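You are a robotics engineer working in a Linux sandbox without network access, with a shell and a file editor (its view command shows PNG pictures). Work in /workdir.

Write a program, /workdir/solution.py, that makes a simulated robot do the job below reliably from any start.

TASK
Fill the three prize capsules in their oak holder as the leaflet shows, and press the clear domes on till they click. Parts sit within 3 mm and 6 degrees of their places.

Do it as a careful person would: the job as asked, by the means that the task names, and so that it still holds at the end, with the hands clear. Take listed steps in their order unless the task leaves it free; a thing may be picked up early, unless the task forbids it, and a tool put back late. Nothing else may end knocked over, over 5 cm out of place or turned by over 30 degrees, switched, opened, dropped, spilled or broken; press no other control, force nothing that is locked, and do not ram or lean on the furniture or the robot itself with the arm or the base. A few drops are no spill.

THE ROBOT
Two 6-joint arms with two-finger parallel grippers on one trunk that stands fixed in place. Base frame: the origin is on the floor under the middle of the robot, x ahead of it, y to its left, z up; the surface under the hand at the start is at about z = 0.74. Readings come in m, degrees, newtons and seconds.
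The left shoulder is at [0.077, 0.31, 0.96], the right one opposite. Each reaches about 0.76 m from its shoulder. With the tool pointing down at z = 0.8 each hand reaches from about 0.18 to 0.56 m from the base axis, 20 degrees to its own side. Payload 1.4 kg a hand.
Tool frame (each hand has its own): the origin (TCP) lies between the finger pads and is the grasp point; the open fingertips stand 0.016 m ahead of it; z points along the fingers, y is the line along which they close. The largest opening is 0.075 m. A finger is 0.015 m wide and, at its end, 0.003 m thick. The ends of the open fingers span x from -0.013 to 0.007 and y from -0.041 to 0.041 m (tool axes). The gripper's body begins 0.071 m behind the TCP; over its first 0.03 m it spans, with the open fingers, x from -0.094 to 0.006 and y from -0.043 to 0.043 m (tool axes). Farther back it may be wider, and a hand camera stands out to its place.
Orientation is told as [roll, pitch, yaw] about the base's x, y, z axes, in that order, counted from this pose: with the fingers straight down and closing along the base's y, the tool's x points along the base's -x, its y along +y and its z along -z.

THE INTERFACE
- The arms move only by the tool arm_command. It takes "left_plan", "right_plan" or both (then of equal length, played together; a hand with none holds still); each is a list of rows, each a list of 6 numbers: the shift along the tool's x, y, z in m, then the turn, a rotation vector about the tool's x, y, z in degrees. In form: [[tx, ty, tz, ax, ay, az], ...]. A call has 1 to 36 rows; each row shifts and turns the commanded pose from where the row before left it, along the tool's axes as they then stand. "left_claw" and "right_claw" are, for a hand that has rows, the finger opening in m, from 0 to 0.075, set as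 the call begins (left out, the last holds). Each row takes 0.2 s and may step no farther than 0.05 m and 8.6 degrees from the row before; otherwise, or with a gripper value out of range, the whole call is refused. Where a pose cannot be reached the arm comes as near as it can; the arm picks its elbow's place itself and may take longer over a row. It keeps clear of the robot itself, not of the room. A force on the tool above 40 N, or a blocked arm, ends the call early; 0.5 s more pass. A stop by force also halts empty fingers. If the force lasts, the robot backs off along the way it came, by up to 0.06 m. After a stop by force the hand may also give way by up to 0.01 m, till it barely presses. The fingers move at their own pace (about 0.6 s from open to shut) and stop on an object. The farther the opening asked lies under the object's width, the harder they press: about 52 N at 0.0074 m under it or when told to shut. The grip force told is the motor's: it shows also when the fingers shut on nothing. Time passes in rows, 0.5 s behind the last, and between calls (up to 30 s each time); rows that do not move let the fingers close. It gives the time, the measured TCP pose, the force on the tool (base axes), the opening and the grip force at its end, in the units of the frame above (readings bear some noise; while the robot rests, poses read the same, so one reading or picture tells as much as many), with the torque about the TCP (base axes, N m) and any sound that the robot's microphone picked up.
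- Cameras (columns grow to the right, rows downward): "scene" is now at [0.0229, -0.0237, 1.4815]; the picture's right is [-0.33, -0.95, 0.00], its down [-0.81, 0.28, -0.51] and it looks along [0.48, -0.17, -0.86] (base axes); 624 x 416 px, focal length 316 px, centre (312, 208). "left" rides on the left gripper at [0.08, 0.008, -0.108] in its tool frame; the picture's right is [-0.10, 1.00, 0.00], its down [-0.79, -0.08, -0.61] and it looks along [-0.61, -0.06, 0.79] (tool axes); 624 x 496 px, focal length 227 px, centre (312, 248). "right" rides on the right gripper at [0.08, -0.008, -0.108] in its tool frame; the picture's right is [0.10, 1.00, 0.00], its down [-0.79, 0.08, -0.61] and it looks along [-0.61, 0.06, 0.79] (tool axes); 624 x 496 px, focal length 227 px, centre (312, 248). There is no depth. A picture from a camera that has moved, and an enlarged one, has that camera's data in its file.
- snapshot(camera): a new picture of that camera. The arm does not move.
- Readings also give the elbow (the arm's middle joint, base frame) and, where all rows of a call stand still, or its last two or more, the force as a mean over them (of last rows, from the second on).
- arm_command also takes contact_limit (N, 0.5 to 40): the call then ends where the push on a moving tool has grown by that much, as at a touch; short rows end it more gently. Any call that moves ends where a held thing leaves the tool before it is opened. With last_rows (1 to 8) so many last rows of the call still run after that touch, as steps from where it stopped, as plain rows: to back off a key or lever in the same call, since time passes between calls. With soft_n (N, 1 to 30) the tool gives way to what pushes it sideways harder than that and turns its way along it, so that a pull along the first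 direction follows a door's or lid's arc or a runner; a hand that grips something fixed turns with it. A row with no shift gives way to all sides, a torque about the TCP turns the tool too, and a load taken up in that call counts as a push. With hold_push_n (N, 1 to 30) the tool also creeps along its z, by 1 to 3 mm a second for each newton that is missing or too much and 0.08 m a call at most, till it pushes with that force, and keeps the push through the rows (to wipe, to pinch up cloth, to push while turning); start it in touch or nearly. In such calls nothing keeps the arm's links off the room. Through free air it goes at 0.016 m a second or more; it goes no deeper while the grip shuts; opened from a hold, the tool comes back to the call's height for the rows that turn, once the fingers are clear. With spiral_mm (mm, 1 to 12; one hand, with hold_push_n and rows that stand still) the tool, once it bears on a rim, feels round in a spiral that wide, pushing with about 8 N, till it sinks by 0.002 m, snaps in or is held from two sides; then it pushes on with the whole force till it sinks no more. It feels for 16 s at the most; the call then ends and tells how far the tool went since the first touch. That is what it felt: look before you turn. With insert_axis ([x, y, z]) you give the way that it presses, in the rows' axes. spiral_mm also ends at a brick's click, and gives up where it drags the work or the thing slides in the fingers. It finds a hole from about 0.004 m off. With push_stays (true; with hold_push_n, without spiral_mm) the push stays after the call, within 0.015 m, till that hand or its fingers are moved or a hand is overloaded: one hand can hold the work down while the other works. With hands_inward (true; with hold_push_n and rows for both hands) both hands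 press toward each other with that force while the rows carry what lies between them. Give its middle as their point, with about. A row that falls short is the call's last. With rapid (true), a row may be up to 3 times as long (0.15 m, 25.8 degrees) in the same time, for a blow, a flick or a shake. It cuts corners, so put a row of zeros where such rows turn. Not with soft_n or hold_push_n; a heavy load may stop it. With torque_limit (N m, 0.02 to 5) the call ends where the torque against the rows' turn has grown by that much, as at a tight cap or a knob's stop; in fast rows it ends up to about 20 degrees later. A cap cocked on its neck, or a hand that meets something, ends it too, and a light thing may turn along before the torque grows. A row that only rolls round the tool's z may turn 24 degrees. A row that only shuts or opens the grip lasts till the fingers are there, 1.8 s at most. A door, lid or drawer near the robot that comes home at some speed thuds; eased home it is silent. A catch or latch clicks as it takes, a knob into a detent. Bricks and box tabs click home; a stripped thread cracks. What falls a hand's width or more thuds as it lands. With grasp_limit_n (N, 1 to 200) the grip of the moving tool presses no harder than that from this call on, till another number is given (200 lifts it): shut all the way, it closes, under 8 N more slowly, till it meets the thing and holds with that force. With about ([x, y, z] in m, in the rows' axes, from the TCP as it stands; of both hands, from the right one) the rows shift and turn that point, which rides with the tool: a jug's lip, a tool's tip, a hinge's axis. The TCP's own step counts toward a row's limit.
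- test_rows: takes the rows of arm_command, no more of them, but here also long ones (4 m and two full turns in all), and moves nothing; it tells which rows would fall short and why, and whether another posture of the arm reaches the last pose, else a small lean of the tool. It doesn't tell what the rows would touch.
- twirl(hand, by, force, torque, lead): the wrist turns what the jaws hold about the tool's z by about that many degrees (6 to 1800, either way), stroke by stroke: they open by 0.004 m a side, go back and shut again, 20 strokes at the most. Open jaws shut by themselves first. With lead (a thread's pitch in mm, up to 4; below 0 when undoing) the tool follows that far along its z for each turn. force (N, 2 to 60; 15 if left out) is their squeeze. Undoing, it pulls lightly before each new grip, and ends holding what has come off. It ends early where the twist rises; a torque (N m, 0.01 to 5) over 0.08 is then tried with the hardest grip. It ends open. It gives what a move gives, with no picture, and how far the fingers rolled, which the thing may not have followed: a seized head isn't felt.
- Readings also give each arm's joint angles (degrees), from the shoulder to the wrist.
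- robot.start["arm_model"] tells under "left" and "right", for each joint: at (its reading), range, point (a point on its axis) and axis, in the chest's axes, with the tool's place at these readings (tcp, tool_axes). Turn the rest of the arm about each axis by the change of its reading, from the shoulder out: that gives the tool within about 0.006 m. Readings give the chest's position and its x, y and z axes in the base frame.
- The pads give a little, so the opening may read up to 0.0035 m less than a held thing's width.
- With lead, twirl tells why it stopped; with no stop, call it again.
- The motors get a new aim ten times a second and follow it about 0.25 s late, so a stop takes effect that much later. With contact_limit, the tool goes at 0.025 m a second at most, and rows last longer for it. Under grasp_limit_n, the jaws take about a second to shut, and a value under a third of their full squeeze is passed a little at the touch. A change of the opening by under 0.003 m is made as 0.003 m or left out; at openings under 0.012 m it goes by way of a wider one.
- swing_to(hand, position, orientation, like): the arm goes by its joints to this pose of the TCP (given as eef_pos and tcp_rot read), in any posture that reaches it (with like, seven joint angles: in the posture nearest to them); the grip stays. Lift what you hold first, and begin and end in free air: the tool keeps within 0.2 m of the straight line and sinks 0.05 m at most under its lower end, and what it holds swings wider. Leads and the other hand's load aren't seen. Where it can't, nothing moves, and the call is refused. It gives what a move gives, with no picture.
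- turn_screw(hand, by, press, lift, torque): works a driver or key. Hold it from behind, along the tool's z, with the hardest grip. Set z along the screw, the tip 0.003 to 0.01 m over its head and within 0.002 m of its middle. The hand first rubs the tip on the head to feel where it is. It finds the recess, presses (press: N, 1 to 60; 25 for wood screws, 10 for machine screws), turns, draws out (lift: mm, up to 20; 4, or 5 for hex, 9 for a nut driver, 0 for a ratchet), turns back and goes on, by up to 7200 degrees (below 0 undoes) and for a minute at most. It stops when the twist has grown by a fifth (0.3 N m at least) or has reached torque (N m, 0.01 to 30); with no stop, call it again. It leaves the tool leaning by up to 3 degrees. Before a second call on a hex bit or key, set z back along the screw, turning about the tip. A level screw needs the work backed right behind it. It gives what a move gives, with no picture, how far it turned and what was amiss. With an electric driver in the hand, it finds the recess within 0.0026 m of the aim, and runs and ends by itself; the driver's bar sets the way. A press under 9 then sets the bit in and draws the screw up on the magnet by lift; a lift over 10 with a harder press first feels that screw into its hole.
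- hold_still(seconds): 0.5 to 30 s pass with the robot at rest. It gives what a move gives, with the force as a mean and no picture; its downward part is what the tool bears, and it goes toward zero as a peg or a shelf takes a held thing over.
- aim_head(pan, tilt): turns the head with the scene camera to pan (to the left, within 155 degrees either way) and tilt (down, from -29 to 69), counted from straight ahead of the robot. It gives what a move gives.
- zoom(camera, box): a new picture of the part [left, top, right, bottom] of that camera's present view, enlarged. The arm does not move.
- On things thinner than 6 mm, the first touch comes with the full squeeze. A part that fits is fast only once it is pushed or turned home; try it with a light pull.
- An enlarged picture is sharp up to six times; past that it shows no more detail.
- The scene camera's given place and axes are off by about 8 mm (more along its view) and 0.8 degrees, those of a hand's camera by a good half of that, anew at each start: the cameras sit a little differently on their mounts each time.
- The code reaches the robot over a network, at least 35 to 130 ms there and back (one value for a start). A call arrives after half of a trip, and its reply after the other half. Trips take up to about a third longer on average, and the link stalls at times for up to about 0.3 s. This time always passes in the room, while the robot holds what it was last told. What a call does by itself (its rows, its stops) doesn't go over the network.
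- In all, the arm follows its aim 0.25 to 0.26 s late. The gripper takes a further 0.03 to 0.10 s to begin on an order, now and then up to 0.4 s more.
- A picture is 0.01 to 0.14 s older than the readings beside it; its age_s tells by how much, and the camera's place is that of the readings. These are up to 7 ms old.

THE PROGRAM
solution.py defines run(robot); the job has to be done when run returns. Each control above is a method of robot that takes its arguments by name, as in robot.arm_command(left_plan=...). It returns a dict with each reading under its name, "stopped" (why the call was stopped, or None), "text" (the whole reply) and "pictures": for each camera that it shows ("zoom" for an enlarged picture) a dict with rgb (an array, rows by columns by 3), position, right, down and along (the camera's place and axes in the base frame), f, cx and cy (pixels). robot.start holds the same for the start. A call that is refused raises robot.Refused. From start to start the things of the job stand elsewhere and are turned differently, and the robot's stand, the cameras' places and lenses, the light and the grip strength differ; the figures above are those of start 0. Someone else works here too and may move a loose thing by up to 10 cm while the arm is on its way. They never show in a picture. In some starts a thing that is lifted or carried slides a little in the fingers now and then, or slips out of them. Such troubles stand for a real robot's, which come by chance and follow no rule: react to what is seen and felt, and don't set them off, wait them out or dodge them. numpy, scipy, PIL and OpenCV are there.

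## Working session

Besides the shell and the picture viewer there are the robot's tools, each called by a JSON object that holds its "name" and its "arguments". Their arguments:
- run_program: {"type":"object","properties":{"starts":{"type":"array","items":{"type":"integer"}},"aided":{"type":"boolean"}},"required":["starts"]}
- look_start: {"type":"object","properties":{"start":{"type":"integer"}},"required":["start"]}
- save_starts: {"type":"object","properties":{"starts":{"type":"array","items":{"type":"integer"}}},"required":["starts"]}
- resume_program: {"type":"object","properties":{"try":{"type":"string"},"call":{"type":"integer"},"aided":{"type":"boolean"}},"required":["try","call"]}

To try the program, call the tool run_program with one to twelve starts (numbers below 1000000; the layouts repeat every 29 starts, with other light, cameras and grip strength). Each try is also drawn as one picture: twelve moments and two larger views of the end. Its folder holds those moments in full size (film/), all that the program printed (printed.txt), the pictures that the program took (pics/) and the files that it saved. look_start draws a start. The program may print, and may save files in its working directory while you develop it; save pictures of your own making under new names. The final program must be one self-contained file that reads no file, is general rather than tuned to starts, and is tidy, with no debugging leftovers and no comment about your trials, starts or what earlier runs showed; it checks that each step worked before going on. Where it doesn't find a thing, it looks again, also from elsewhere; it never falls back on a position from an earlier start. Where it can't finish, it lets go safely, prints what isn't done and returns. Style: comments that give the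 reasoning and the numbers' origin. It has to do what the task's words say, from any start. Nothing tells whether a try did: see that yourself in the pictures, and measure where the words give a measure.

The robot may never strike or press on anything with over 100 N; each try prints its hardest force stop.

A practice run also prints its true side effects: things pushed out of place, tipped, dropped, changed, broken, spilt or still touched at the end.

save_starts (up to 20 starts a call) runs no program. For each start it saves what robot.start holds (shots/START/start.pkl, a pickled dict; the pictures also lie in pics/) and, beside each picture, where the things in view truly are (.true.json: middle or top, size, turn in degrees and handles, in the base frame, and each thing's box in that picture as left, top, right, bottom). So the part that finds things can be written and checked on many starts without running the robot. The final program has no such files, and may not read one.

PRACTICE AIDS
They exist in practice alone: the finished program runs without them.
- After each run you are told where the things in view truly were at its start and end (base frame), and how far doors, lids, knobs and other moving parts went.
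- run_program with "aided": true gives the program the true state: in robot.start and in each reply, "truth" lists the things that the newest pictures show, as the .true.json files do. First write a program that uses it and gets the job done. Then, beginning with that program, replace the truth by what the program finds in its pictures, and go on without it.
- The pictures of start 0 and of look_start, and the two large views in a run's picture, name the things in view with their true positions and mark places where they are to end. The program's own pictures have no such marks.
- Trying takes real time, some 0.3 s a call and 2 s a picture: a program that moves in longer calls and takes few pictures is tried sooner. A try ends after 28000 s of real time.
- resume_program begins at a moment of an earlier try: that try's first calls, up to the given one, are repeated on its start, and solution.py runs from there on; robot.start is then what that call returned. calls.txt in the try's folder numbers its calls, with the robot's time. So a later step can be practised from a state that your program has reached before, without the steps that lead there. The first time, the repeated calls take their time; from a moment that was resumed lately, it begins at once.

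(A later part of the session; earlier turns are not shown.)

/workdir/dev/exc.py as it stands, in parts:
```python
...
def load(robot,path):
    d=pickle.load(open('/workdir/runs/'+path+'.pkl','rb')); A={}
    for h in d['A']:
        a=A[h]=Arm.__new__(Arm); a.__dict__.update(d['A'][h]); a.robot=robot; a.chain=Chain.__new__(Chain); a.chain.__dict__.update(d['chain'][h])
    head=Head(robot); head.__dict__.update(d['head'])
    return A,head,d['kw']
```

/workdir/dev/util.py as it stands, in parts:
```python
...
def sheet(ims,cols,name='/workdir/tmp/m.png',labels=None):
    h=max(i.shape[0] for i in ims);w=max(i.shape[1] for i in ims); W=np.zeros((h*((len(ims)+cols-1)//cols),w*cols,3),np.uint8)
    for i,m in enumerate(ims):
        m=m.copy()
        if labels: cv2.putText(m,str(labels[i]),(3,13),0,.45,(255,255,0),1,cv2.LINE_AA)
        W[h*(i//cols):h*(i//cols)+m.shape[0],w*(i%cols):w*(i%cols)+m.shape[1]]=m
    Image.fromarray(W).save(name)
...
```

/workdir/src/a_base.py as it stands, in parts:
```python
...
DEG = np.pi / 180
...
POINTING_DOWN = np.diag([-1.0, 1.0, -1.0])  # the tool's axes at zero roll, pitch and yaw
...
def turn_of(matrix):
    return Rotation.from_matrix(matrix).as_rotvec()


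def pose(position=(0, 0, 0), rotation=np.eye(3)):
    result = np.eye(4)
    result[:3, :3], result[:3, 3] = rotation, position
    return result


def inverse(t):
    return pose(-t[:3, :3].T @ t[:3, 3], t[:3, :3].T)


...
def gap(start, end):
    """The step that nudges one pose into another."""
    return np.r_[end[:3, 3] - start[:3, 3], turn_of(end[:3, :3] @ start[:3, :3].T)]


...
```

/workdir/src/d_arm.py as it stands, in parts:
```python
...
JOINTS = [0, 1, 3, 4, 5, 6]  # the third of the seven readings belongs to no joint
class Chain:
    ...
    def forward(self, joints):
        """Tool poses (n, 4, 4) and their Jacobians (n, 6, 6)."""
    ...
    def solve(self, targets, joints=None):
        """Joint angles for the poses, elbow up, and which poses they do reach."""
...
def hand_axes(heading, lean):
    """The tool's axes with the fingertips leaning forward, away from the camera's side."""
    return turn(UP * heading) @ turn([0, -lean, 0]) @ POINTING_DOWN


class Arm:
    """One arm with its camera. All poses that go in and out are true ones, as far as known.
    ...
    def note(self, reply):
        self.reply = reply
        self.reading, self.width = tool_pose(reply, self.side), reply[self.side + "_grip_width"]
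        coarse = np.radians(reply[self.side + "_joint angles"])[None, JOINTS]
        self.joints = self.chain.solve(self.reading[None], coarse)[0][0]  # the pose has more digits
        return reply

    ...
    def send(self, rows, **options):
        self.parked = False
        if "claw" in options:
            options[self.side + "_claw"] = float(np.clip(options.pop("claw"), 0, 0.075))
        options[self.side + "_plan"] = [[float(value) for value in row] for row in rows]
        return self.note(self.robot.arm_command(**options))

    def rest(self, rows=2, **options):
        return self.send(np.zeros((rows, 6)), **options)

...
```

```bash
cd /workdir && cat src/e_table.py dev/exc.py dev/ex6.py dev/build.sh dev/see.py dev/util.py
```

```text
# ---------------------------------------------------------------- the head camera

class Head:
    """The head camera. The holder, level on the table, fixes its pose and so the world's frame."""

    def __init__(self, robot):
        self.robot, self.holder = robot, None

    def aim(self, pan, tilt):
        """Turn the head and find the holder from there; gives whether it was found."""
        self.robot.aim_head(pan=pan, tilt=tilt)
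        self.robot.hold_still(seconds=0.5)
        wide = self.robot.snapshot(camera="scene")["pictures"]["scene"]
        self.camera, self.lens = given_camera(wide), (wide["f"], np.array([wide["cx"], wide["cy"]]))
        view = View(wide, self.camera)
        guesses = [guess for y in (-0.15, 0.15)
                   for guess in variants(upright([0.46, y, TABLE]), yaws=range(-40, 41, 4))]
        rough = max((search(view, HOLDER, guess, 0.15, 5 * MM) for guess in guesses), key=lambda f: f[0])[1]
        picture = self.picture(around(HOLDER, rough, 50 * MM))
        self.gains = white_balance(picture)
        found = hunt(View(picture, self.camera), HOLDER, variants(rough, (-16, -8, 0, 8, 16), (-2, 0, 2)),
                     spread(20, 12, 0.8, 3), 12 * MM, 2 * MM)[0]
        if found.support < 0.6:
            return False
        if self.holder is None:
            self.holder = upright([*found.where[:2, 3], TABLE], yaw_of(found.where))
        self.camera = self.holder @ inverse(found.where) @ self.camera
        return True

    def picture(self, points):
        return enlarged(self.robot, "scene", self.camera, *self.lens, points)

    def look(self, points):
        return View(self.picture(points), self.camera, self.gains)


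import pickle,time
U=np.array([MM]*3+[DEG]*3)
np.set_printoptions(linewidth=200,suppress=True,precision=1)
LOG=[]
def grip_of(lean,tip,touch):
    axes=hand_axes(0,lean); near,far=np.array([[6,0,16.5],[-5,0,16.5]])*MM@axes.T
    z=tip-min(near[2],far[2])
    mid=(near[0]-(touch-z-near[2])*np.tan(lean)+far[0]+(touch-z-far[2])*np.tan(42*DEG-lean))/2
    return pose([-mid,0,z],axes)
def truth(robot,name,near):
    r=robot.snapshot(camera='scene'); T=[t for t in r['truth'] if name in t['name']]
    return min(T,key=lambda t:np.linalg.norm(np.array(t['centre'][:2])-near[:2])) if T else None
def show(robot,name,near):
    t=truth(robot,name,np.array(near)); print('   TRUTH',t and (t['name'],t['centre'],t['yaw'],t['tilt'],t['foot_top_z']))
def st(a,tag):
    r=a.reply; h=a.side; extra=[l for l in r['text'].split('\n') if not l.startswith(('t:','left','right','chest','head'))]
    print(tag,a.tool[:3,3]*1000,'F',r[h+'_force'],'w',r[h+'_grip_width'],r[h+'_finger_force'],extra if extra else '')
def measure(a,shape,guess,sigma,reach,bl=(),tag='',rises=(-3,0,3),yaws=(0,)):
    z=a.picture(around(shape,guess,reach+.004)); v=View(z,a.camera,a.gains)
    f=hunt(v,shape,variants(guess,rises,yaws),sigma,reach,.001 if reach<.015 else .002,bl)[0]
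    print('   see',tag,shape.name,round(f.support,2),f.count,gap(guess,f.where)/U); LOG.append((tag,shape.name,z,a.camera,a.gains,f.where,bl,a.tool,guess))
    return f
def level(w): return upright(w[:3,3],yaw_of(w))
def lower(a,target,stages):
    for dz in stages:
        a.line(shifted(target,UP*dz*MM),pace=.006); 
    a.settle(target); print('   lowered miss',gap(a.tool,target)/U)
def pick(a,shape,where,grip,opening,force=25):
    a.sweep(shifted(where@grip,UP*.06),claw=opening); a.settle(shifted(where@grip,UP*.035),.002)
    f=measure(a,shape,where,spread(15,2,.5,.1 if shape.name not in CHARMS else 6),.012,tag='hover',yaws=(0,) if shape.name not in CHARMS else (-6,0,6))
    target=level(f.where)@grip
    lower(a,target,(25,10,3,0)); a.rest(6,claw=0,grasp_limit_n=force); st(a,'closed')
    a.line(shifted(a.tool,UP*.045),pace=.01); st(a,'lifted')
    return inverse(a.tool)@measure(a,shape,a.tool@inverse(grip),spread(3,3,4,4),.005,tag='held').where
def start(robot,sides):
    A={h:Arm(robot,h) for h in('left','right')}
    for a in A.values(): a.park()
    head=Head(robot); head.aim(0,58)
    for h in sides:
        A[h].calibrate(head.holder); print(A[h].errors[6:12]/DEG,A[h].errors[18:]/U)
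        if h!=sides[-1]: A[h].park()
    return A,head
def aimed(a,shape,held,H,local,hover,bl=()):
    tgt=H@local@inverse(held)
    a.sweep(shifted(tgt,UP*(hover+.02))); a.settle(shifted(tgt,UP*hover),.001)
    f=measure(a,shape,a.tool@held,spread(3,3,4,4),.004,tag='held2'); held=inverse(a.tool)@f.where
    g=measure(a,HOLDER,H,spread(5,5,1,1),.005,a.blockers()+placed(shape,f.where)+list(bl),tag='holder')
    return g.where@local@inverse(held)
def push(a,n,rows=5,**kw):
    down=a.tool[:3,:3].T@-UP
    a.send(np.zeros((rows,6)),hold_push_n=n,insert_axis=[float(x) for x in down],**kw); st(a,'push %s'%n)
SEAT=HOLDER_HEIGHT-HOLE_DEPTH
def save(name,A,head,**kw):
    d={'A':{h:{k:v for k,v in a.__dict__.items() if k not in('robot','chain')} for h,a in A.items()},'chain':{h:a.chain.__dict__ for h,a in A.items()},'head':{k:v for k,v in head.__dict__.items() if k!='robot'},'kw':kw}
    pickle.dump(d,open(name+'.pkl','wb')); print('CHECKPOINT',name,max(a.reply['t'] for a in A.values()))
def load(robot,path):
    d=pickle.load(open('/workdir/runs/'+path+'.pkl','rb')); A={}
    for h in d['A']:
        a=A[h]=Arm.__new__(Arm); a.__dict__.update(d['A'][h]); a.robot=robot; a.chain=Chain.__new__(Chain); a.chain.__dict__.update(d['chain'][h])
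    head=Head(robot); head.__dict__.update(d['head'])
    return A,head,d['kw']
def run(robot):
  try:
    A,head=start(robot,['right','left']); a=A['left']; H=head.holder; off=H[:3,3]-[.51,-.03,TABLE]; hole=H[:3,3]
    lean=21*DEG; grip=grip_of(lean,13*MM,18*MM); cup=CUPS['green']
    w=upright(np.array([.448,.219,TABLE])+off); w=upright(w[:3,3],a.chain.azimuth(w))
    held=pick(a,cup,w,grip,.065); hd=a.chain.azimuth(H)
    tgt=aimed(a,cup,held,H,upright([0,0,SEAT],hd),.022); save('c0',A,head,tgt=tgt,held=held)
    lower(a,shifted(tgt,UP*.0115),(5,2,0)); st(a,'above')
    a.line(shifted(tgt,-UP*.003),pace=.003); st(a,'down'); print(gap(tgt,a.tool)/U)
    a.rest(4,claw=.06); st(a,'open'); a.line(shifted(a.tool,UP*.06)); show(robot,'cup',hole); save('c1',A,head)
    cupw=placed(cup,shifted(H,UP*SEAT))
    ch=CHARMS['heart']; w=upright(np.array([.39,.09,TABLE])+off,135*DEG); grip=upright([0,0,0],-70*DEG)@grip_of(lean,3*MM,7*MM)
    print('ease',a.ease(np.array([w@grip,H@grip]))/DEG)
    held=pick(a,ch,w,grip,.045,12); print('held vs plan',gap(inverse(grip),held)/U); show(robot,'heart',hole)
    tgt=aimed(a,ch,held,H,upright([0,0,SEAT+CUP_FLOOR]),.033,cupw); save('c2',A,head,tgt=tgt,held=held)
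    lower(a,shifted(tgt,UP*.017),(12,6,2,0)); st(a,'in cup'); show(robot,'heart',hole); measure(a,ch,a.tool@held,spread(3,3,4,4),.004,tag='in cup')
    a.rest(4,claw=a.width+.005); st(a,'open'); show(robot,'heart',hole)
    a.line(shifted(a.tool,UP*.06)); a.park(); show(robot,'heart',hole)
    a=A['right']; grip=grip_of(lean,3*MM,8*MM); w=upright(np.array([.326,-.2,TABLE])+off); w=upright(w[:3,3],a.chain.azimuth(w))
    held=pick(a,DOME,w,grip,.065); print('held vs plan',gap(inverse(grip),held)/U); hd=a.chain.azimuth(H)
    tgt=aimed(a,DOME,held,H,upright([0,0,SEAT+CUP_SHOULDER],hd),.02,cupw); save('c3',A,head,tgt=tgt,held=held)
    lower(a,shifted(tgt,UP*.009),(5,2,0)); st(a,'above'); show(robot,'dome',hole)
    push(a,12,spiral_mm=3); print(gap(tgt,a.tool)/U); show(robot,'dome',hole)
    a.rest(); st(a,'rest')
    head.look(around(HOLDER,H,.02))
  finally: pickle.dump(LOG,open('log.pkl','wb'))
#!/bin/bash
# usage: dev/build.sh [extra files]
cd /workdir; cat src/[a-z]_*.py "$@" > solution.py; python3 -c "import ast;ast.parse(open('solution.py').read())"
import sys
exec(open('/workdir/dev/util.py').read())
L=pickle.load(open(f'runs/{sys.argv[1]}/log.pkl','rb')); SH={s.name:s for s in [HOLDER,DOME,*CUPS.values(),*CHARMS.values()]}
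idx=[int(i) for i in sys.argv[2:]] or range(len(L))
ims=[];lab=[]
for i in idx:
    tag,n,z,C,G,w,bl=L[i][:7]; ims.append(cv2.resize(overlay(View(z,C,G),[(SH[n],w,bl)]),None,fx=.7,fy=.7,interpolation=cv2.INTER_AREA)); lab.append(f'{i} {tag}')
sheet(ims,4,labels=lab)
import sys,glob,pickle,json,time
from PIL import Image
for _f in sorted(glob.glob('/workdir/src/[a-z]_*.py')): exec(compile(open(_f).read(),_f,'exec'))
np.set_printoptions(linewidth=200,suppress=True,precision=2)
def overlay(view,items,k=1,crop=None):
    im=cv2.resize(np.clip(255*(view.rgb/255)**.75,0,255).astype(np.uint8),None,fx=k,fy=k,interpolation=cv2.INTER_CUBIC)
    for it in items:
        shape,where=it[:2]; pts,_,_=visible_edges(view,shape,where,it[2] if len(it)>2 else (),count=70)
        P=apply(where,pts)
        if hasattr(shape,'loop'): P=np.vstack([P,apply(where,shape.loop+ring(2*MM,0,0,8))])
        for u in view.project(P): cv2.circle(im,(int((u[0]*k-.5)*16),int((u[1]*k-.5)*16)),14,(0,255,255) if len(it)<4 else it[3],-1,cv2.LINE_AA,4)
    if crop is not None:
        c=view.project(crop[0])*k; im=cv2.getRectSubPix(im,(crop[1],crop[1]),(float(c[0]),float(c[1])))
    return im
def sheet(ims,cols,name='/workdir/tmp/m.png',labels=None):
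    h=max(i.shape[0] for i in ims);w=max(i.shape[1] for i in ims); W=np.zeros((h*((len(ims)+cols-1)//cols),w*cols,3),np.uint8)
    for i,m in enumerate(ims):
        m=m.copy()
        if labels: cv2.putText(m,str(labels[i]),(3,13),0,.45,(255,255,0),1,cv2.LINE_AA)
        W[h*(i//cols):h*(i//cols)+m.shape[0],w*(i%cols):w*(i%cols)+m.shape[1]]=m
    Image.fromarray(W).save(name)
def grey_gains(rgb):
    m=np.median(rgb.reshape(-1,3),0); return m.mean()/m
from scipy.spatial import cKDTree
U=np.array([MM]*3+[DEG]*3)
def refine(build,x,sx,obs,rounds=5,reach=2.5,verbose=True):
    """obs: list of [view,pose,blockers,prior pose,sigma]; joint shape fit, poses marginalised"""
    x=np.array(x,float);x0=x.copy();sx=np.array(sx,float)
    for it in range(rounds):
        sh=build(x); Hs=np.diag(sx**-2.);g=(x0-x)/sx**2; sup=[];rms=[]
        alts=[build(x+.05*np.eye(len(x))[i]*np.minimum(sx,1)) for i in range(len(x))]
        for o in obs:
            v,w,bl,pr,sg=o; f=fit(v,sh,pr,sg,.0008,bl,start=w); o[1]=w=f.where; sup.append(f.support)
            pts,n,_=visible_edges(v,sh,w,bl); W=apply(w,pts); u=v.project(W); rc=max(reach,.0005*v.scale(w[:3,3]))
            off,sl=slopes(v.tone,u,n,rc); m,stv=peaks(off,np.linalg.norm(sl,axis=2),rc)
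            wt=(stv>.12)/(1+(m/(.3*rc))**2)**2/(.5*rc)**2; rms.append(np.sqrt((wt*m*m).sum()/wt.sum()))
            Jp=np.array([((v.project(apply(nudged(w,1e-5*e),pts))-u)*n).sum(1)/1e-5 for e in np.eye(6)]).T
            def dist(s2):
                p2,n2,_=edges_of(v,s2,w,900); u2=v.project(apply(w,p2)); d,i=cKDTree(np.c_[u2,3*n2]).query(np.c_[u,3*n]); return np.clip(((u2[i]-u)*n2[i]).sum(1),-1.5,1.5)*(d<2)
            d0=dist(sh); Jx=np.array([(dist(a)-d0)/(.05*min(sx[i],1)) for i,a in enumerate(alts)]).T
            A=Jp.T@(Jp*wt[:,None])+np.diag(sg**-2.); B=Jp.T@(Jx*wt[:,None]); b=Jp.T@(wt*m)+gap(w,pr)/sg**2
            Hs+=Jx.T@(Jx*wt[:,None])-B.T@np.linalg.solve(A,B); g+=Jx.T@(wt*m)-B.T@np.linalg.solve(A,b)
        x=x+np.linalg.solve(Hs,g)
        if verbose: print(it,x,'sup',np.mean(sup).round(3),'rms',np.mean(rms).round(3))
    print('sd',np.sqrt(np.diag(np.linalg.inv(Hs))), 'sups',np.round(sup,2))
    return x
```

```bash
cd /workdir && ls runs runs/013_start0 && cat runs/013_start0/printed.txt && cat runs/013_start0/calls.txt | cut -c1-150 | tail -70; cat shots/0/pics/000_scene.true.json | head -c 3000
```

```text
runs:
002_start1
004_start0
005_start0
006_start0
007_start28
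008_start29
008_start30
008_start31
008_start32
008_start33
008_start34
008_start35
008_start36
008_start37
008_start38
008_start39
008_start40
009_start0
009_start1
009_start2
010_start0
010_start1
011_start0
012_start0
013_start0

runs/013_start0:
c0.pkl
c1.pkl
c2.pkl
c3.pkl
calls.txt
film
film.png
log.pkl
pics
printed.txt
solution.py
[ 0.4 -0.1  0.6  0.1  1.2 -1.2] [-0.6 -0.9  8.1  0.5 -0.1 -0.2]
[-0.7 -0.9  0.5  3.8 -1.4  0.6] [-2.9 -2.   2.1 -0.7 -0.3 -0.3]
   see hover green cup 0.86 405 [ 0.5 -0.8 -4.1  0.2 -0.6 -0. ]
   lowered miss [-0.2  0.1  0.1 -0.1  0.1 -0.1]
closed [445.2 214.8 764.8] F [-0.5, 0.7, 0.4] w 0.0423 25.9 
lifted [443.4 215.5 805. ] F [-0.8, -0.4, -0.6] w 0.0423 25.7 
   see held green cup 0.69 398 [ 2.9 -0.9  1.4 -0.1 -0.8 -0.3]
   see held2 green cup 0.73 398 [-0.3  0.4  0.2  0.2  0.1  0.1]
   see holder holder 0.84 350 [ 4.3 -2.8  1.4 -0.5 -0.8 -0.3]
CHECKPOINT c0 94.2
   lowered miss [ 0.4 -0.1  0.  -0.   0.1  0.2]
above [510.3 -32.8 792.6] F [1.5, 0.3, -0.7] w 0.0423 26.4 
down [511.7 -33.6 785.9] F [0.2, -0.5, 0.3] w 0.0423 26.0 
[ 0.9 -0.7  4.8 -0.2 -0.2 -0.1]
open [511.6 -33.6 785.8] F [-0.2, -0.4, 0.4] w 0.0603 0.0 
   TRUTH ('capsule cup', [0.51, -0.031, 0.765], 102.0, 0, [0.751, 0.779])
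CHECKPOINT c1 110.2
ease [17.  35.5]
   see hover heart 0.89 199 [-1.1 -0.2 -3.3  0.3 -0.1 -0.1]
   lowered miss [-0.3 -0.4 -0.6 -0.  -0.  -0. ]
closed [390.8  80.9 758.9] F [-0.6, 0.3, -0.4] w 0.023 9.4 
lifted [389.8  81.4 801.7] F [-0.9, -0.1, -0.1] w 0.023 8.5 
   see held heart 0.83 198 [ 0.7 -0.5 -2.2  0.  -0.9  0.3]
held vs plan [ 0.9 -0.8  2.   0.6 -0.4 -0.5]
   TRUTH ('puffy heart charm', [0.391, 0.09, 0.789], 46.0, 0, [0.783, 0.795])
   see held2 heart 0.83 199 [-0.4  0.9  0.7 -0.4  0.9 -0.5]
   see holder holder 0.88 210 [ 4.6 -2.7  2.4 -0.8 -0.4  0.1]
CHECKPOINT c2 150.9
   lowered miss [-2.4  1.2 -2.5  0.3  0.6  0.1]
in cup [518.3 -34.9 797. ] F [0.0, 1.7, 4.7] w 0.023 9.3 
   TRUTH ('puffy heart charm', [0.515, -0.029, 0.78], -88.0, 3, [0.774, 0.787])
   see in cup heart 0.84 200 [-0.1  0.5  0.3  0.5 -1.7  1. ]
open [518.4 -34.6 796.8] F [0.4, 0.3, 4.8] w 0.0275 0.1 
   TRUTH ('puffy heart charm', [0.511, -0.029, 0.762], -81.0, 9, [0.754, 0.771])
   TRUTH ('puffy heart charm', [0.509, -0.029, 0.76], -81.0, 0, [0.754, 0.766])
   see hover dome 0.73 459 [ 0.  -1.3  0.2 -0.   0.  -0. ]
   lowered miss [-0.4  0.1 -0.3 -0.   0.  -0.1]
closed [ 323.9 -208.1  760.2] F [-0.2, 0.0, 0.5] w 0.0428 24.9 
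lifted [ 321.7 -208.9  802.3] F [-0.2, 0.4, -0.5] w 0.0428 24.3 
   see held dome 0.71 459 [ 0.5  0.   0.4 -0.6  0.5 -0.5]
held vs plan [-0.6 -0.2 -0.2  0.6  0.7  0.3]
   see held2 dome 0.72 459 [ 0.1  0.1  0.   0.6 -0.5 -1. ]
   see holder holder 0.84 353 [-0.   0.9  0.1  0.2 -0.1  0.1]
CHECKPOINT c3 197.5
   lowered miss [-0.2 -0.3 -1.6  0.2 -0.  -0. ]
above [508.1 -36.5 803.8] F [-0.3, -0.8, -0.9] w 0.0428 25.3 
   TRUTH ('capsule dome', [0.512, -0.03, 0.797], -40.0, 0, [0.783, 0.811])
push 12 [512.6 -32.1 794.8] F [-1.6, -2.8, 8.1] w 0.0425 23.4 ['the right tool went since the first touch: [0.0001, 0.0004, -0.0014]']
[ 4.7  4.6  1.6  1.4 -5.1 -0.9]
   TRUTH ('capsule dome', [0.519, -0.026, 0.791], -44.0, 10, [0.772, 0.809])
rest [512.6 -32.1 794.9] F [-2.5, -2.6, 8.0] w 0.0425 23.2 
94 129.3 s arm_command
95 130.5 s arm_command
96 131.7 s arm_command
97 134.8 s arm_command
98 136.8 s arm_command
99 137.5 s arm_command
100 137.6 s zoom
101 137.7 s snapshot
102 144.5 s arm_command
103 145.8 s arm_command
104 147.0 s arm_command
105 148.1 s arm_command
106 149.3 s arm_command
107 150.0 s arm_command
108 150.1 s zoom
109 150.9 s arm_command
110 151.0 s zoom
111 152.4 s arm_command
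112 153.6 s arm_command
113 154.9 s arm_command
114 156.1 s arm_command
115 157.2 s arm_command
116 158.4 s arm_command
117 159.5 s arm_command
118 160.7 s arm_command
119 161.9 s arm_command
120 163.0 s arm_command
121 163.1 s snapshot
122 163.8 s arm_command
123 163.9 s zoom
124 165.5 s arm_command
125 165.6 s snapshot
126 167.1 s arm_command
127 168.8 s swing_to
128 168.9 s snapshot
129 174.0 s arm_command
130 175.4 s arm_command
131 176.1 s arm_command
132 176.2 s zoom
133 177.6 s arm_command
134 179.2 s arm_command
135 180.5 s arm_command
136 181.7 s arm_command
137 184.4 s arm_command
138 186.4 s arm_command
139 187.1 s arm_command
140 187.2 s zoom
141 191.0 s arm_command
142 192.4 s arm_command
143 193.5 s arm_command
144 194.7 s arm_command
145 195.9 s arm_command
146 196.6 s arm_command
147 196.7 s zoom
148 197.5 s arm_command
149 197.5 s zoom
150 198.8 s arm_command
151 199.9 s arm_command
152 201.1 s arm_command
153 202.2 s arm_command
154 203.4 s arm_command
155 204.5 s arm_command
156 205.7 s arm_command
157 206.8 s arm_command
158 208.0 s arm_command
159 208.0 s snapshot
160 226.8 s arm_command
161 226.8 s snapshot
162 227.8 s arm_command
163 227.8 s zoom
{"time_s": 0.0, "things": [{"name": "capsule cup", "centre": [0.637, 0.135, 0.754], "size": [0.044, 0.044, 0.028], "yaw": -1.0, "tilt": 0, "foot_top_z": [0.74, 0.768], "box": [183, 174, 200, 190]}, {"name": "puffy star charm", "centre": [0.46, -0.048, 0.746], "size": [0.023, 0.022, 0.012], "yaw": -119.0, "tilt": 0, "foot_top_z": [0.74, 0.752], "box": [266, 211, 274, 220]}, {"name": "capsule cup", "centre": [0.448, 0.219, 0.754], "size": [0.044, 0.044, 0.028], "yaw": 127.0, "tilt": 0, "foot_top_z": [0.74, 0.768], "box": [159, 239, 178, 257]}, {"name": "puffy heart charm", "centre": [0.39, 0.09, 0.746], "size":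 [0.023, 0.023, 0.012], "yaw": 45.0, "tilt": 0, "foot_top_z": [0.74, 0.752], "box": [219, 250, 228, 259]}, {"name": "capsule cup", "centre": [0.554, 0.163, 0.754], "size": [0.044, 0.044, 0.028], "yaw": -105.0, "tilt": 0, "foot_top_z": [0.74, 0.768], "box": [177, 200, 194, 216]}, {"name": "puffy flower charm", "centre": [0.524, 0.231, 0.746], "size": [0.023, 0.023, 0.012], "yaw": -58.0, "tilt": 0, "foot_top_z": [0.74, 0.752], "box": [159, 221, 168, 230]}, {"name": "capsule dome", "centre": [0.516, -0.4, 0.754], "size": [0.044, 0.044, 0.028], "yaw": -139.0, "tilt": 0, "foot_top_z": [0.74, 0.768], "box": [371, 158, 387, 173]}, {"name": "capsule dome", "centre": [0.659, -0.34, 0.754], "size": [0.044, 0.044, 0.028], "yaw": -102.0, "tilt": 0, "foot_top_z": [0.74, 0.768]}, {"name": "capsule dome", "centre": [0.326, -0.2, 0.754], "size": [0.044, 0.044, 0.028], "yaw": -52.0, "tilt": 0, "foot_top_z": [0.74, 0.768], "box": [332, 232, 349, 250]}, {"name": "gumball bead", "centre": [0.475, 0.445, 0.764], "size": [0.02, 0.02, 0.02], "yaw": -90.0, "tilt": 0, "foot_top_z": [0.754, 0.774], "box": [67, 261, 77, 269]}, {"name": "gumball bead", "centre": [0.475, 0.495, 0.764], "size": [0.02, 0.02, 0.02], "yaw": -90.0, "tilt": 0, "foot_top_z": [0.754, 0.774], "box": [44, 267, 55, 276]}, {"name": "gumball bead", "centre": [0.475, 0.395, 0.764], "size": [0.02, 0.02, 0.02], "yaw": -90.0, "tilt": 0, "foot_top_z": [0.754, 0.774], "box": [89, 255, 99, 263]}, {"name": "bead rest", "centre": [0.475, 0.445, 0.747], "size": [0.15, 0.05, 0.015], "yaw": -90.0, "tilt": 0, "foot_top_z": [0.74, 0.755], "box": [42, 249, 109, 287]}, {"name": "dispenser tube", "centre": [0.555, 0.345, 0.781], "size": [0.04, 0.04, 0.082], "yaw": -90.0, "tilt": 0, "foot_top_z": [0.74, 0.822], "box": [94, 208, 124, 234]}, {"name":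 "dispenser lid", "centre": [0.555, 0.42, 0.746], "size": [0.042, 0.042, 0.013], "yaw": -90.0, "tilt": 0, "foot_top_z": [0.74, 0.753], "box": [78, 229, 98, 245]}, {"name": "catch cup", "centre": [0.555, 0.495, 0.749], "size": [0.044, 0.044, 0.019], "yaw": -90.0, "tilt": 0, "foot_top_z": [0.74, 0.759], "box": [44, 236, 67, 254]}]}
```

View /workdir/start0/pics/000_scene.png

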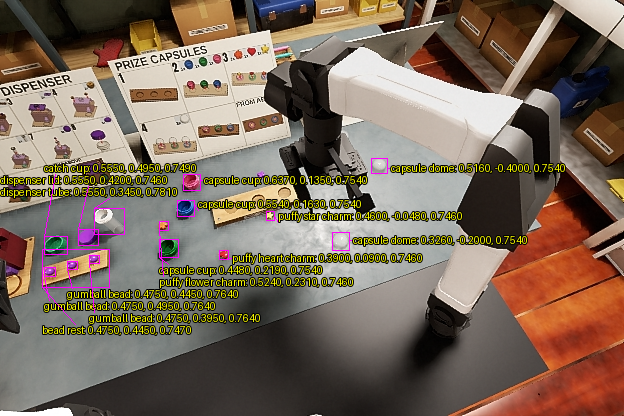

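```bash
cd /workdir && cat > dev/ex7.py <<'EOF'
def run(robot):
    a=Arm(robot,'right'); D=[]
    goal=pose([.50,-.05,.86],hand_axes(30*DEG,21*DEG))
    rot=Rotation.from_matrix(goal[:3,:3]@POINTING_DOWN).as_euler('xyz',degrees=True)
    a.note(robot.swing_to(hand='right',position=[float(x) for x in goal[:3,3]],orientation=[float(x) for x in rot]))
    a.rest(3); print(gap(a.reading,goal)/U)
    C=[goal]; q0=a.chain.solve(goal[None])[0][0]
    def go(q,tag,rest=2):
        T=a.chain.forward(q[None])[0][0]; s=inverse(C[0])@T; C[0]=T
        a.send([np.r_[s[:3,3],np.degrees(turn_of(s[:3,:3]))]]+[np.zeros(6)]*rest)
        D.append((tag,q.copy(),a.joints.copy(),np.array(a.reply['right_joint angles'])[JOINTS],a.reading,T,a.reply['right_force']))
    # all joints at once, staircase
    try:
        for step,n in((.1,14),(.3,6)):
            x=0
            for sgn,k in((1,n),(-1,2*n),(1,2*n),(-1,n)):
                for i in range(k):
                    x+=sgn*step; go(q0+x*DEG*np.array([.6,1,1,2,2,2]),step)
        for i in range(6): go(q0,'wait',5)
    finally: pickle.dump((q0,D),open('fr.pkl','wb'))
EOF
dev/build.sh dev/exc.py dev/ex7.py
```

```text
(no output)
```

{"name": "run_program", "arguments": {"starts": [0,1]}}

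```text
start 0: the program ran to its end; ended at 152 s after 128 calls; force stops 0; side effects: none; picture: runs/014_start0/film.png
truly, at the start (base frame, m): capsule cup middle [0.637, 0.135, 0.754], turned -1.0 degrees; puffy star charm middle [0.46, -0.048, 0.746], turned -119.0 degrees; capsule cup middle [0.448, 0.219, 0.754], turned 127.0 degrees; puffy heart charm middle [0.39, 0.09, 0.746], turned 45.0 degrees; capsule cup middle [0.554, 0.163, 0.754], turned -105.0 degrees; puffy flower charm middle [0.524, 0.231, 0.746], turned -58.0 degrees; capsule dome middle [0.516, -0.4, 0.754], turned -139.0 degrees; capsule dome middle [0.659, -0.34, 0.754], turned -102.0 degrees; capsule dome middle [0.326, -0.2, 0.754], turned -52.0 degrees; gumball bead middle [0.475, 0.445, 0.764], turned -90.0 degrees; gumball bead middle [0.475, 0.495, 0.764], turned -90.0 degrees; gumball bead middle [0.475, 0.395, 0.764], turned -90.0 degrees; bead rest middle [0.475, 0.445, 0.747], turned -90.0 degrees; dispenser tube middle [0.555, 0.345, 0.781], turned -90.0 degrees; dispenser lid middle [0.555, 0.42, 0.746], turned -90.0 degrees; catch cup middle [0.555, 0.495, 0.749], turned -90.0 degrees
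truly, at the end (base frame, m): capsule cup middle [0.637, 0.135, 0.754], turned -1.0 degrees; puffy star charm middle [0.46, -0.048, 0.746], turned -119.0 degrees; capsule cup middle [0.448, 0.219, 0.754], turned 127.0 degrees; puffy heart charm middle [0.39, 0.09, 0.746], turned 45.0 degrees; capsule cup middle [0.554, 0.163, 0.754], turned -105.0 degrees; puffy flower charm middle [0.524, 0.231, 0.746], turned -58.0 degrees; capsule dome middle [0.659, -0.34, 0.754], turned -102.0 degrees; capsule dome middle [0.326, -0.2, 0.754], turned -52.0 degrees; puffy butterfly charm middle [0.601, -0.06, 0.746], turned -78.0 degrees; gumball bead middle [0.475, 0.445, 0.764], turned -90.0 degrees; gumball bead middle [0.475, 0.495, 0.764], turned -90.0 degrees; gumball bead middle [0.475, 0.395, 0.764], turned -90.0 degrees; bead rest middle [0.475, 0.445, 0.747], turned -90.0 degrees; capsule leaflet middle [0.817, 0.02, 0.873], turned -90.0 degrees; dispenser tube middle [0.555, 0.345, 0.781], turned -90.0 degrees; dispenser lid middle [0.555, 0.42, 0.746], turned -90.0 degrees
[ 1.3  2.5  1.3  0.2 -0.3  0.4]

start 1: the program ran to its end; ended at 152 s after 128 calls; force stops 0; side effects: none; picture: runs/014_start1/film.png
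truly, at the start (base frame, m): capsule cup middle [0.278, 0.215, 0.754], turned 48.0 degrees; puffy star charm middle [0.59, 0.282, 0.746], turned 76.0 degrees; capsule cup middle [0.422, 0.224, 0.754], turned 36.0 degrees; puffy heart charm middle [0.385, -0.135, 0.746], turned 124.0 degrees; capsule cup middle [0.571, 0.404, 0.754], turned -153.0 degrees; puffy flower charm middle [0.473, 0.36, 0.746], turned 7.0 degrees; capsule dome middle [0.339, 0.066, 0.754], turned 111.0 degrees; capsule dome middle [0.563, -0.272, 0.754], turned -7.0 degrees; capsule dome middle [0.538, -0.083, 0.754], turned -39.0 degrees; dispenser tube middle [0.505, 0.445, 0.781], turned -90.0 degrees; gumball bead middle [0.425, 0.495, 0.764], turned -90.0 degrees; gumball bead middle [0.425, 0.545, 0.764], turned -90.0 degrees; bead rest middle [0.425, 0.545, 0.747], turned -90.0 degrees; dispenser lid middle [0.505, 0.52, 0.746], turned -90.0 degrees; puffy butterfly charm middle [0.551, 0.04, 0.746], turned -78.0 degrees; gumball bead middle [0.425, 0.595, 0.764], turned -90.0 degrees
truly, at the end (base frame, m): capsule cup middle [0.278, 0.215, 0.754], turned 48.0 degrees; puffy star charm middle [0.59, 0.282, 0.746], turned 76.0 degrees; capsule cup middle [0.422, 0.224, 0.754], turned 36.0 degrees; puffy heart charm middle [0.385, -0.135, 0.746], turned 124.0 degrees; capsule cup middle [0.571, 0.404, 0.754], turned -153.0 degrees; puffy flower charm middle [0.473, 0.36, 0.746], turned 7.0 degrees; capsule dome middle [0.339, 0.066, 0.754], turned 111.0 degrees; capsule dome middle [0.563, -0.272, 0.754], turned -7.0 degrees; capsule dome middle [0.538, -0.083, 0.754], turned -39.0 degrees; puffy butterfly charm middle [0.551, 0.04, 0.746], turned -78.0 degrees; dispenser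 tube middle [0.505, 0.445, 0.781], turned -90.0 degrees; gumball bead middle [0.425, 0.495, 0.764], turned -90.0 degrees; capsule leaflet middle [0.762, 0.13, 0.873], turned -90.0 degrees; gumball bead middle [0.425, 0.545, 0.764], turned -90.0 degrees; bead rest middle [0.425, 0.545, 0.747], turned -90.0 degrees; dispenser lid middle [0.505, 0.52, 0.746], turned -90.0 degrees
[ 1.1  0.8 -0.1 -0.1 -0.2  0.3]
```

```bash
cd /workdir && cat > t26.py <<'EOF'
exec(open('dev/util.py').read())
import matplotlib; matplotlib.use('Agg'); import matplotlib.pyplot as plt
fig,ax=plt.subplots(4,6,figsize=(20,12))
for s in (0,1):
    q0,D=pickle.load(open(f'runs/014_start{s}/fr.pkl','rb'))
    for r,step in enumerate((.1,.3)):
        d=[x for x in D if x[0]==step]
        for j in range(6):
            c=np.array([x[1][j]-q0[j] for x in d])/DEG; m=np.array([x[2][j]-q0[j] for x in d])/DEG
            ax[2*s+r,j].plot(c,m-c,'.-'); ax[2*s+r,j].set_title(f's{s} step{step} j{j}'); ax[2*s+r,j].grid()
    print(np.array([x[2]-q0 for x in D if x[0]=='wait'])/DEG)
plt.tight_layout(); plt.savefig('tmp/m.png',dpi=80)
EOF
python3 t26.py
```

```text
Traceback (most recent call last):
  File "/workdir/t26.py", line 2, in <module>
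    import matplotlib; matplotlib.use('Agg'); import matplotlib.pyplot as plt
    ^^^^^^^^^^^^^^^^^
ModuleNotFoundError: No module named 'matplotlib'
```

```bash
cd /workdir && cat >> dev/util.py <<'EOF'

def plot(series,title='',w=300,h=220):
    im=np.full((h,w,3),255,np.uint8); X=np.concatenate([s[0] for s in series]);Y=np.concatenate([s[1] for s in series])
    x0,x1,y0,y1=X.min(),X.max()+1e-9,Y.min(),Y.max()+1e-9
    cols=[(0,0,200),(200,0,0),(0,140,0),(0,0,0),(200,120,0)]
    for s,c in zip(series,cols):
        P=np.c_[10+(np.array(s[0])-x0)/(x1-x0)*(w-20),h-20-(np.array(s[1])-y0)/(y1-y0)*(h-45)]
        if len(s)<3: cv2.polylines(im,[np.int32(P*16)],False,c,1,cv2.LINE_AA,4)
        for p in P: cv2.circle(im,(int(p[0]),int(p[1])),2,c,-1)
    cv2.putText(im,f'{title}',(3,12),0,.4,(0,0,0),1,cv2.LINE_AA); cv2.putText(im,f'x {x0:.2f}..{x1:.2f} y {y0:.2f}..{y1:.2f}',(3,h-4),0,.4,(0,0,0),1,cv2.LINE_AA)
    return im
EOF
cat > t26.py <<'EOF'
exec(open('dev/util.py').read())
ims=[]
for s in (0,1):
    q0,D=pickle.load(open(f'runs/014_start{s}/fr.pkl','rb'))
    for r,step in enumerate((.1,.3)):
        d=[x for x in D if x[0]==step]
        for j in range(6):
            c=np.array([x[1][j]-q0[j] for x in d])/DEG; m=np.array([x[2][j]-q0[j] for x in d])/DEG
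            ims.append(plot([(c,m-c)],f's{s} step{step} j{j}',260,200))
    print(np.array([x[2]-q0 for x in D if x[0]=='wait'])/DEG)
sheet(ims,6)
EOF
python3 t26.py
```

```text
[[ 0.12  0.5  -0.09  0.29  0.11  0.01]
 [ 0.12  0.49 -0.1   0.31  0.15  0.11]
 [ 0.11  0.52 -0.14  0.33  0.14  0.1 ]
 [ 0.1   0.5  -0.13  0.33  0.14  0.1 ]
 [ 0.1   0.5  -0.13  0.33  0.14  0.1 ]
 [ 0.1   0.52 -0.19  0.37  0.14  0.09]]
[[ 0.15  0.69  0.05  0.26  0.43  0.32]
 [ 0.14  0.71 -0.    0.29  0.42  0.32]
 [ 0.14  0.6   0.19  0.11  0.42  0.32]
 [ 0.14  0.61  0.14  0.15  0.42  0.31]
 [ 0.1   0.63  0.08  0.19  0.31  0.28]
 [ 0.12  0.69 -0.05  0.26  0.32  0.3 ]]
```

View /workdir/tmp/m.png

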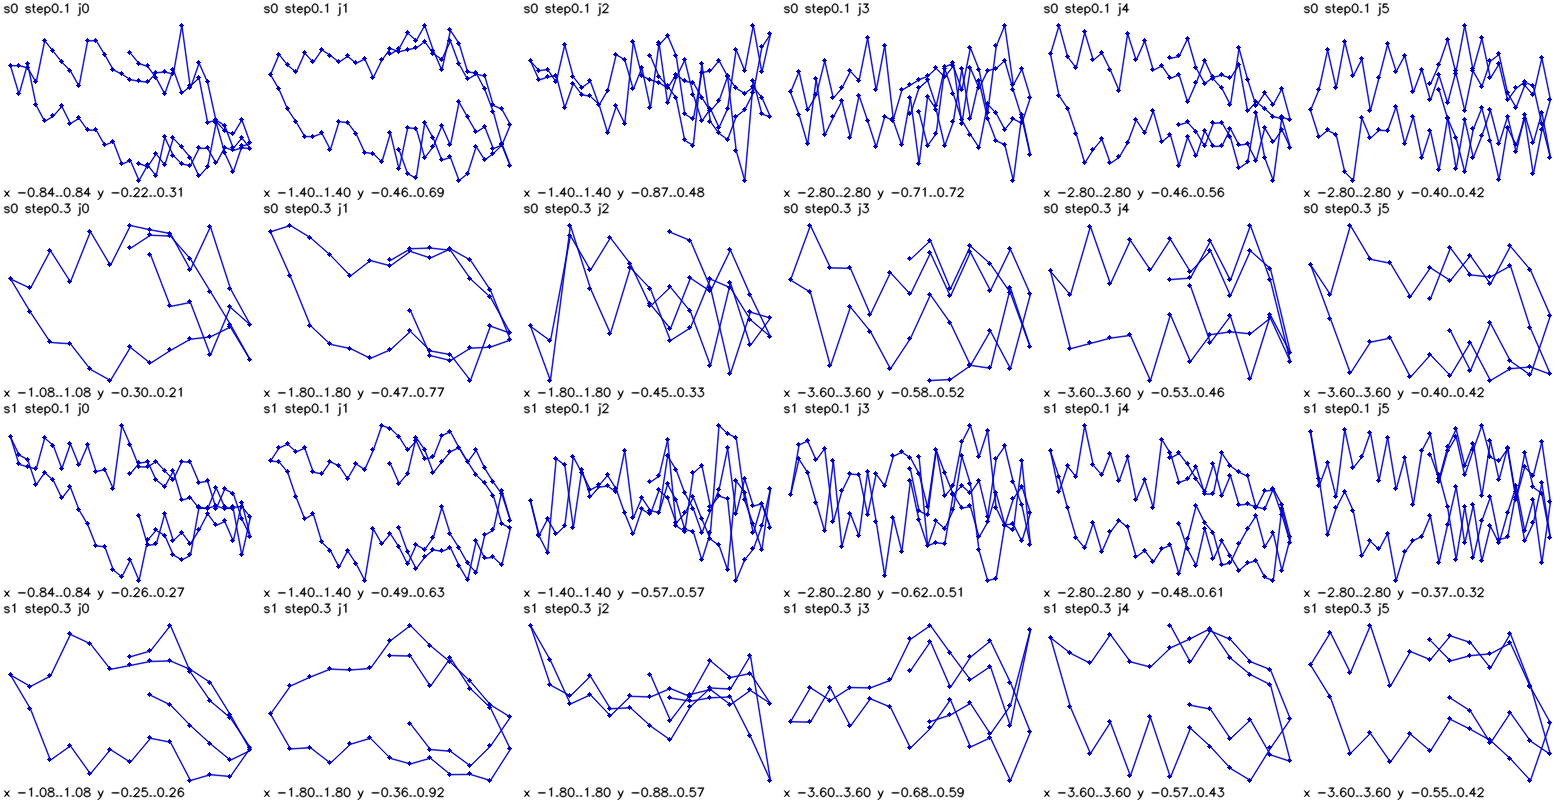

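```bash
cd /workdir && cat > t26.py <<'EOF'
exec(open('dev/util.py').read())
ims=[]
for s in (0,1):
    q0,D=pickle.load(open(f'runs/014_start{s}/fr.pkl','rb'))
    for r,step in enumerate((.1,)):
        d=[x for x in D if x[0]==step]
        for j in range(6):
            c=np.array([x[1][j]-q0[j] for x in d])/DEG; m=np.array([x[3][j]-q0[j]/DEG for x in d]); m2=np.array([x[2][j]-q0[j] for x in d])/DEG
            ims.append(plot([(c,m),(c,m2)],f's{s} step{step} j{j}',260,300))
    if s==0:
        for x in D[:30]: print((x[1]-q0)/DEG,x[3],(x[2]/DEG-x[3]),gap(x[5],x[4])/U)
        print(q0/DEG)
sheet(ims,6)
EOF
python3 t26.py
```

```text
[0.06 0.1  0.1  0.2  0.2  0.2 ] [29.5 46.5 66.9 45.9 89.9 -0.1] [-0.05  0.1  -0.13  0.14  0.04 -0.04] [-0.14 -1.35  0.41  0.1   0.06 -0.2 ]
[0.12 0.2  0.2  0.4  0.4  0.4 ] [29.5 46.5 66.9 46.  90.1 -0.1] [ 0.    0.02  0.05 -0.07  0.06  0.01] [ 1.03 -0.98  1.71  0.24 -0.33 -0.08]
[0.18 0.3  0.3  0.6  0.6  0.6 ] [29.6 46.5 67.  46.2 90.3  0. ] [ 0.01  0.09 -0.12  0.04 -0.    0.  ] [ 1.19 -0.32  2.8   0.31 -0.4   0.09]
[0.24 0.4  0.4  0.8  0.8  0.8 ] [29.7 47.  66.5 47.  90.4  0.1] [-0.07  0.1  -0.03  0.04  0.   -0.08] [ 0.66 -0.85  1.48  0.08  0.05  0.25]
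[0.3 0.5 0.5 1.  1.  1. ] [29.8 47.  66.5 47.  90.8  0.5] [-0.02  0.08  0.02  0.01 -0.05 -0.05] [ 1.63  0.33  2.84  0.22 -0.32  0.08]
[0.36 0.6  0.6  1.2  1.2  1.2 ] [29.8 47.1 67.  47.  90.9  0.8] [ 0.01 -0.08  0.03 -0.04  0.06 -0.04] [ 1.11 -0.19  2.29  0.25 -0.3  -0.06]
[0.42 0.7  0.7  1.4  1.4  1.4 ] [29.9 47.1 67.2 47.  91.1  0.8] [-0.07  0.04 -0.06  0.03 -0.04 -0.01] [ 1.59 -0.11  2.12  0.33 -0.37  0.1 ]
[0.48 0.8  0.8  1.6  1.6  1.6 ] [29.9 47.1 67.3 47.2 91.1  0.8] [-0.07 -0.03  0.04 -0.09 -0.04 -0.02] [ 1.97 -0.01  3.15  0.54 -0.47  0.29]
[0.54 0.9  0.9  1.8  1.8  1.8 ] [29.9 47.2 67.3 47.7 91.3  1.2] [ 0.02  0.02 -0.    0.01 -0.    0.06] [ 0.85 -0.22  3.16  0.43 -0.18  0.05]
[0.6 1.  1.  2.  2.  2. ] [30.2 47.4 67.4 47.7 91.8  1.4] [-0.07  0.12 -0.11  0.13  0.02 -0.03] [ 1.13  0.28  2.05  0.13 -0.33  0.19]
[0.66 1.1  1.1  2.2  2.2  2.2 ] [30.1 47.4 67.4 47.9 91.8  1.7] [-0.01  0.12 -0.05 -0.02 -0.07  0.01] [ 2.02  0.89  3.14  0.57 -0.43  0.04]
[0.72 1.2  1.2  2.4  2.4  2.4 ] [30.1 47.6 67.6 48.2 91.9  1.7] [-0.02  0.07 -0.1  -0.03 -0.12 -0.09] [ 1.51  0.2   2.41  0.51 -0.22  0.29]
[0.78 1.3  1.3  2.6  2.6  2.6 ] [30.3 47.8 67.6 48.3 92.4  2. ] [-0.07  0.03 -0.09  0.04 -0.    0.05] [ 2.1   0.22  2.37  0.26 -0.45  0.04]
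[0.84 1.4  1.4  2.8  2.8  2.8 ] [30.3 48.  67.6 48.7 92.6  2.4] [ 0.    0.08 -0.16  0.07 -0.03  0.01] [ 1.59  0.24  1.81  0.21 -0.23 -0.1 ]
[0.78 1.3  1.3  2.6  2.6  2.6 ] [30.4 48.  67.5 48.8 92.6  2.4] [-0.08  0.1  -0.13  0.03 -0.02  0.03] [ 0.2  -0.28  0.67 -0.1   0.04 -0.29]
[0.72 1.2  1.2  2.4  2.4  2.4 ] [30.3 48.  67.5 48.5 92.3  2.1] [-0.09  0.03  0.06 -0.01 -0.02 -0.07] [-0.49 -1.   -0.89 -0.16  0.22 -0.12]
[0.66 1.1  1.1  2.2  2.2  2.2 ] [30.2 48.1 66.8 48.7 92.1  1.9] [-0.04  0.05 -0.21  0.13  0.05 -0.02] [ 1.02 -0.21  1.24 -0.15  0.09 -0.18]
[0.6 1.  1.  2.  2.  2. ] [30.2 48.1 66.8 48.5 91.9  1.6] [-0.06 -0.04 -0.05 -0.06 -0.03 -0.03] [ 0.33 -0.12 -0.05 -0.15  0.19 -0.01]
[0.54 0.9  0.9  1.8  1.8  1.8 ] [30.2 47.9 67.2 47.7 91.8  1.5] [ 0.01  0.02  0.1  -0.07  0.04 -0.06] [-0.55  0.18 -2.54 -0.27  0.12 -0.  ]
[0.48 0.8  0.8  1.6  1.6  1.6 ] [30.2 48.  67.  47.9 91.8  1.5] [ 0.02 -0.07 -0.02 -0.07  0.05 -0.05] [-1.33 -0.11 -2.65 -0.54  0.3  -0.19]
[0.42 0.7  0.7  1.4  1.4  1.4 ] [30.1 47.9 66.9 47.8 91.2  1.2] [-0.03  0.11 -0.11  0.03  0.07  0.01] [-2.11 -0.21 -3.78 -0.38  0.72 -0.13]
[0.36 0.6  0.6  1.2  1.2  1.2 ] [30.2 47.8 66.8 47.3 91.1  0.8] [ 0.02 -0.03  0.01 -0.06  0.08  0.08] [-1.69  1.71 -3.01 -0.3   0.3   0.17]
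[0.3 0.5 0.5 1.  1.  1. ] [30.1 47.8 66.7 47.3 91.1  0.8] [-0.1  -0.09  0.14 -0.04 -0.06 -0.04] [-2.37 -0.47 -4.16 -0.53  0.63 -0.09]
[0.24 0.4  0.4  0.8  0.8  0.8 ] [30.  47.7 66.7 47.  90.9  0.8] [-0.05  0.    0.05 -0.04  0.06  0.  ] [-2.14 -0.45 -4.92 -0.55  0.61 -0.35]
[0.18 0.3  0.3  0.6  0.6  0.6 ] [29.9 47.6 66.7 46.8 90.7  0.4] [-0.02 -0.05  0.01  0.04 -0.08 -0.04] [-2.71 -0.52 -4.9  -0.55  0.73 -0.08]
[0.12 0.2  0.2  0.4  0.4  0.4 ] [29.8 47.4 66.6 46.5 90.3  0. ] [-0.01  0.04 -0.11  0.07 -0.01 -0.01] [-1.87 -0.08 -4.19 -0.39  0.58  0.09]
[0.06 0.1  0.1  0.2  0.2  0.2 ] [29.7 47.3 66.5 46.4 90.3  0. ] [ 0.03  0.03 -0.06 -0.06 -0.03 -0.06] [-1.74 -0.45 -4.29 -0.49  0.52 -0.11]
[0. 0. 0. 0. 0. 0.] [29.7 47.2 66.5 46.  90.  -0.4] [-0.02  0.05 -0.13  0.09  0.05  0.  ] [-1.7  -0.4  -4.6  -0.51  0.51  0.03]
[-0.06 -0.1  -0.1  -0.2  -0.2  -0.2 ] [29.7 47.  66.5 45.7 90.  -0.4] [-0.06  0.06 -0.2   0.14 -0.07 -0.03] [-1.56 -0.25 -4.03 -0.48  0.42 -0.13]
[-0.12 -0.2  -0.2  -0.4  -0.4  -0.4 ] [29.6 46.8 66.5 45.4 89.7 -0.7] [-0.01  0.03 -0.   -0.03  0.   -0.05] [-1.71 -0.19 -4.26 -0.44  0.33  0.  ]
[29.56 46.73 66.36 45.92 89.84 -0.42]
```

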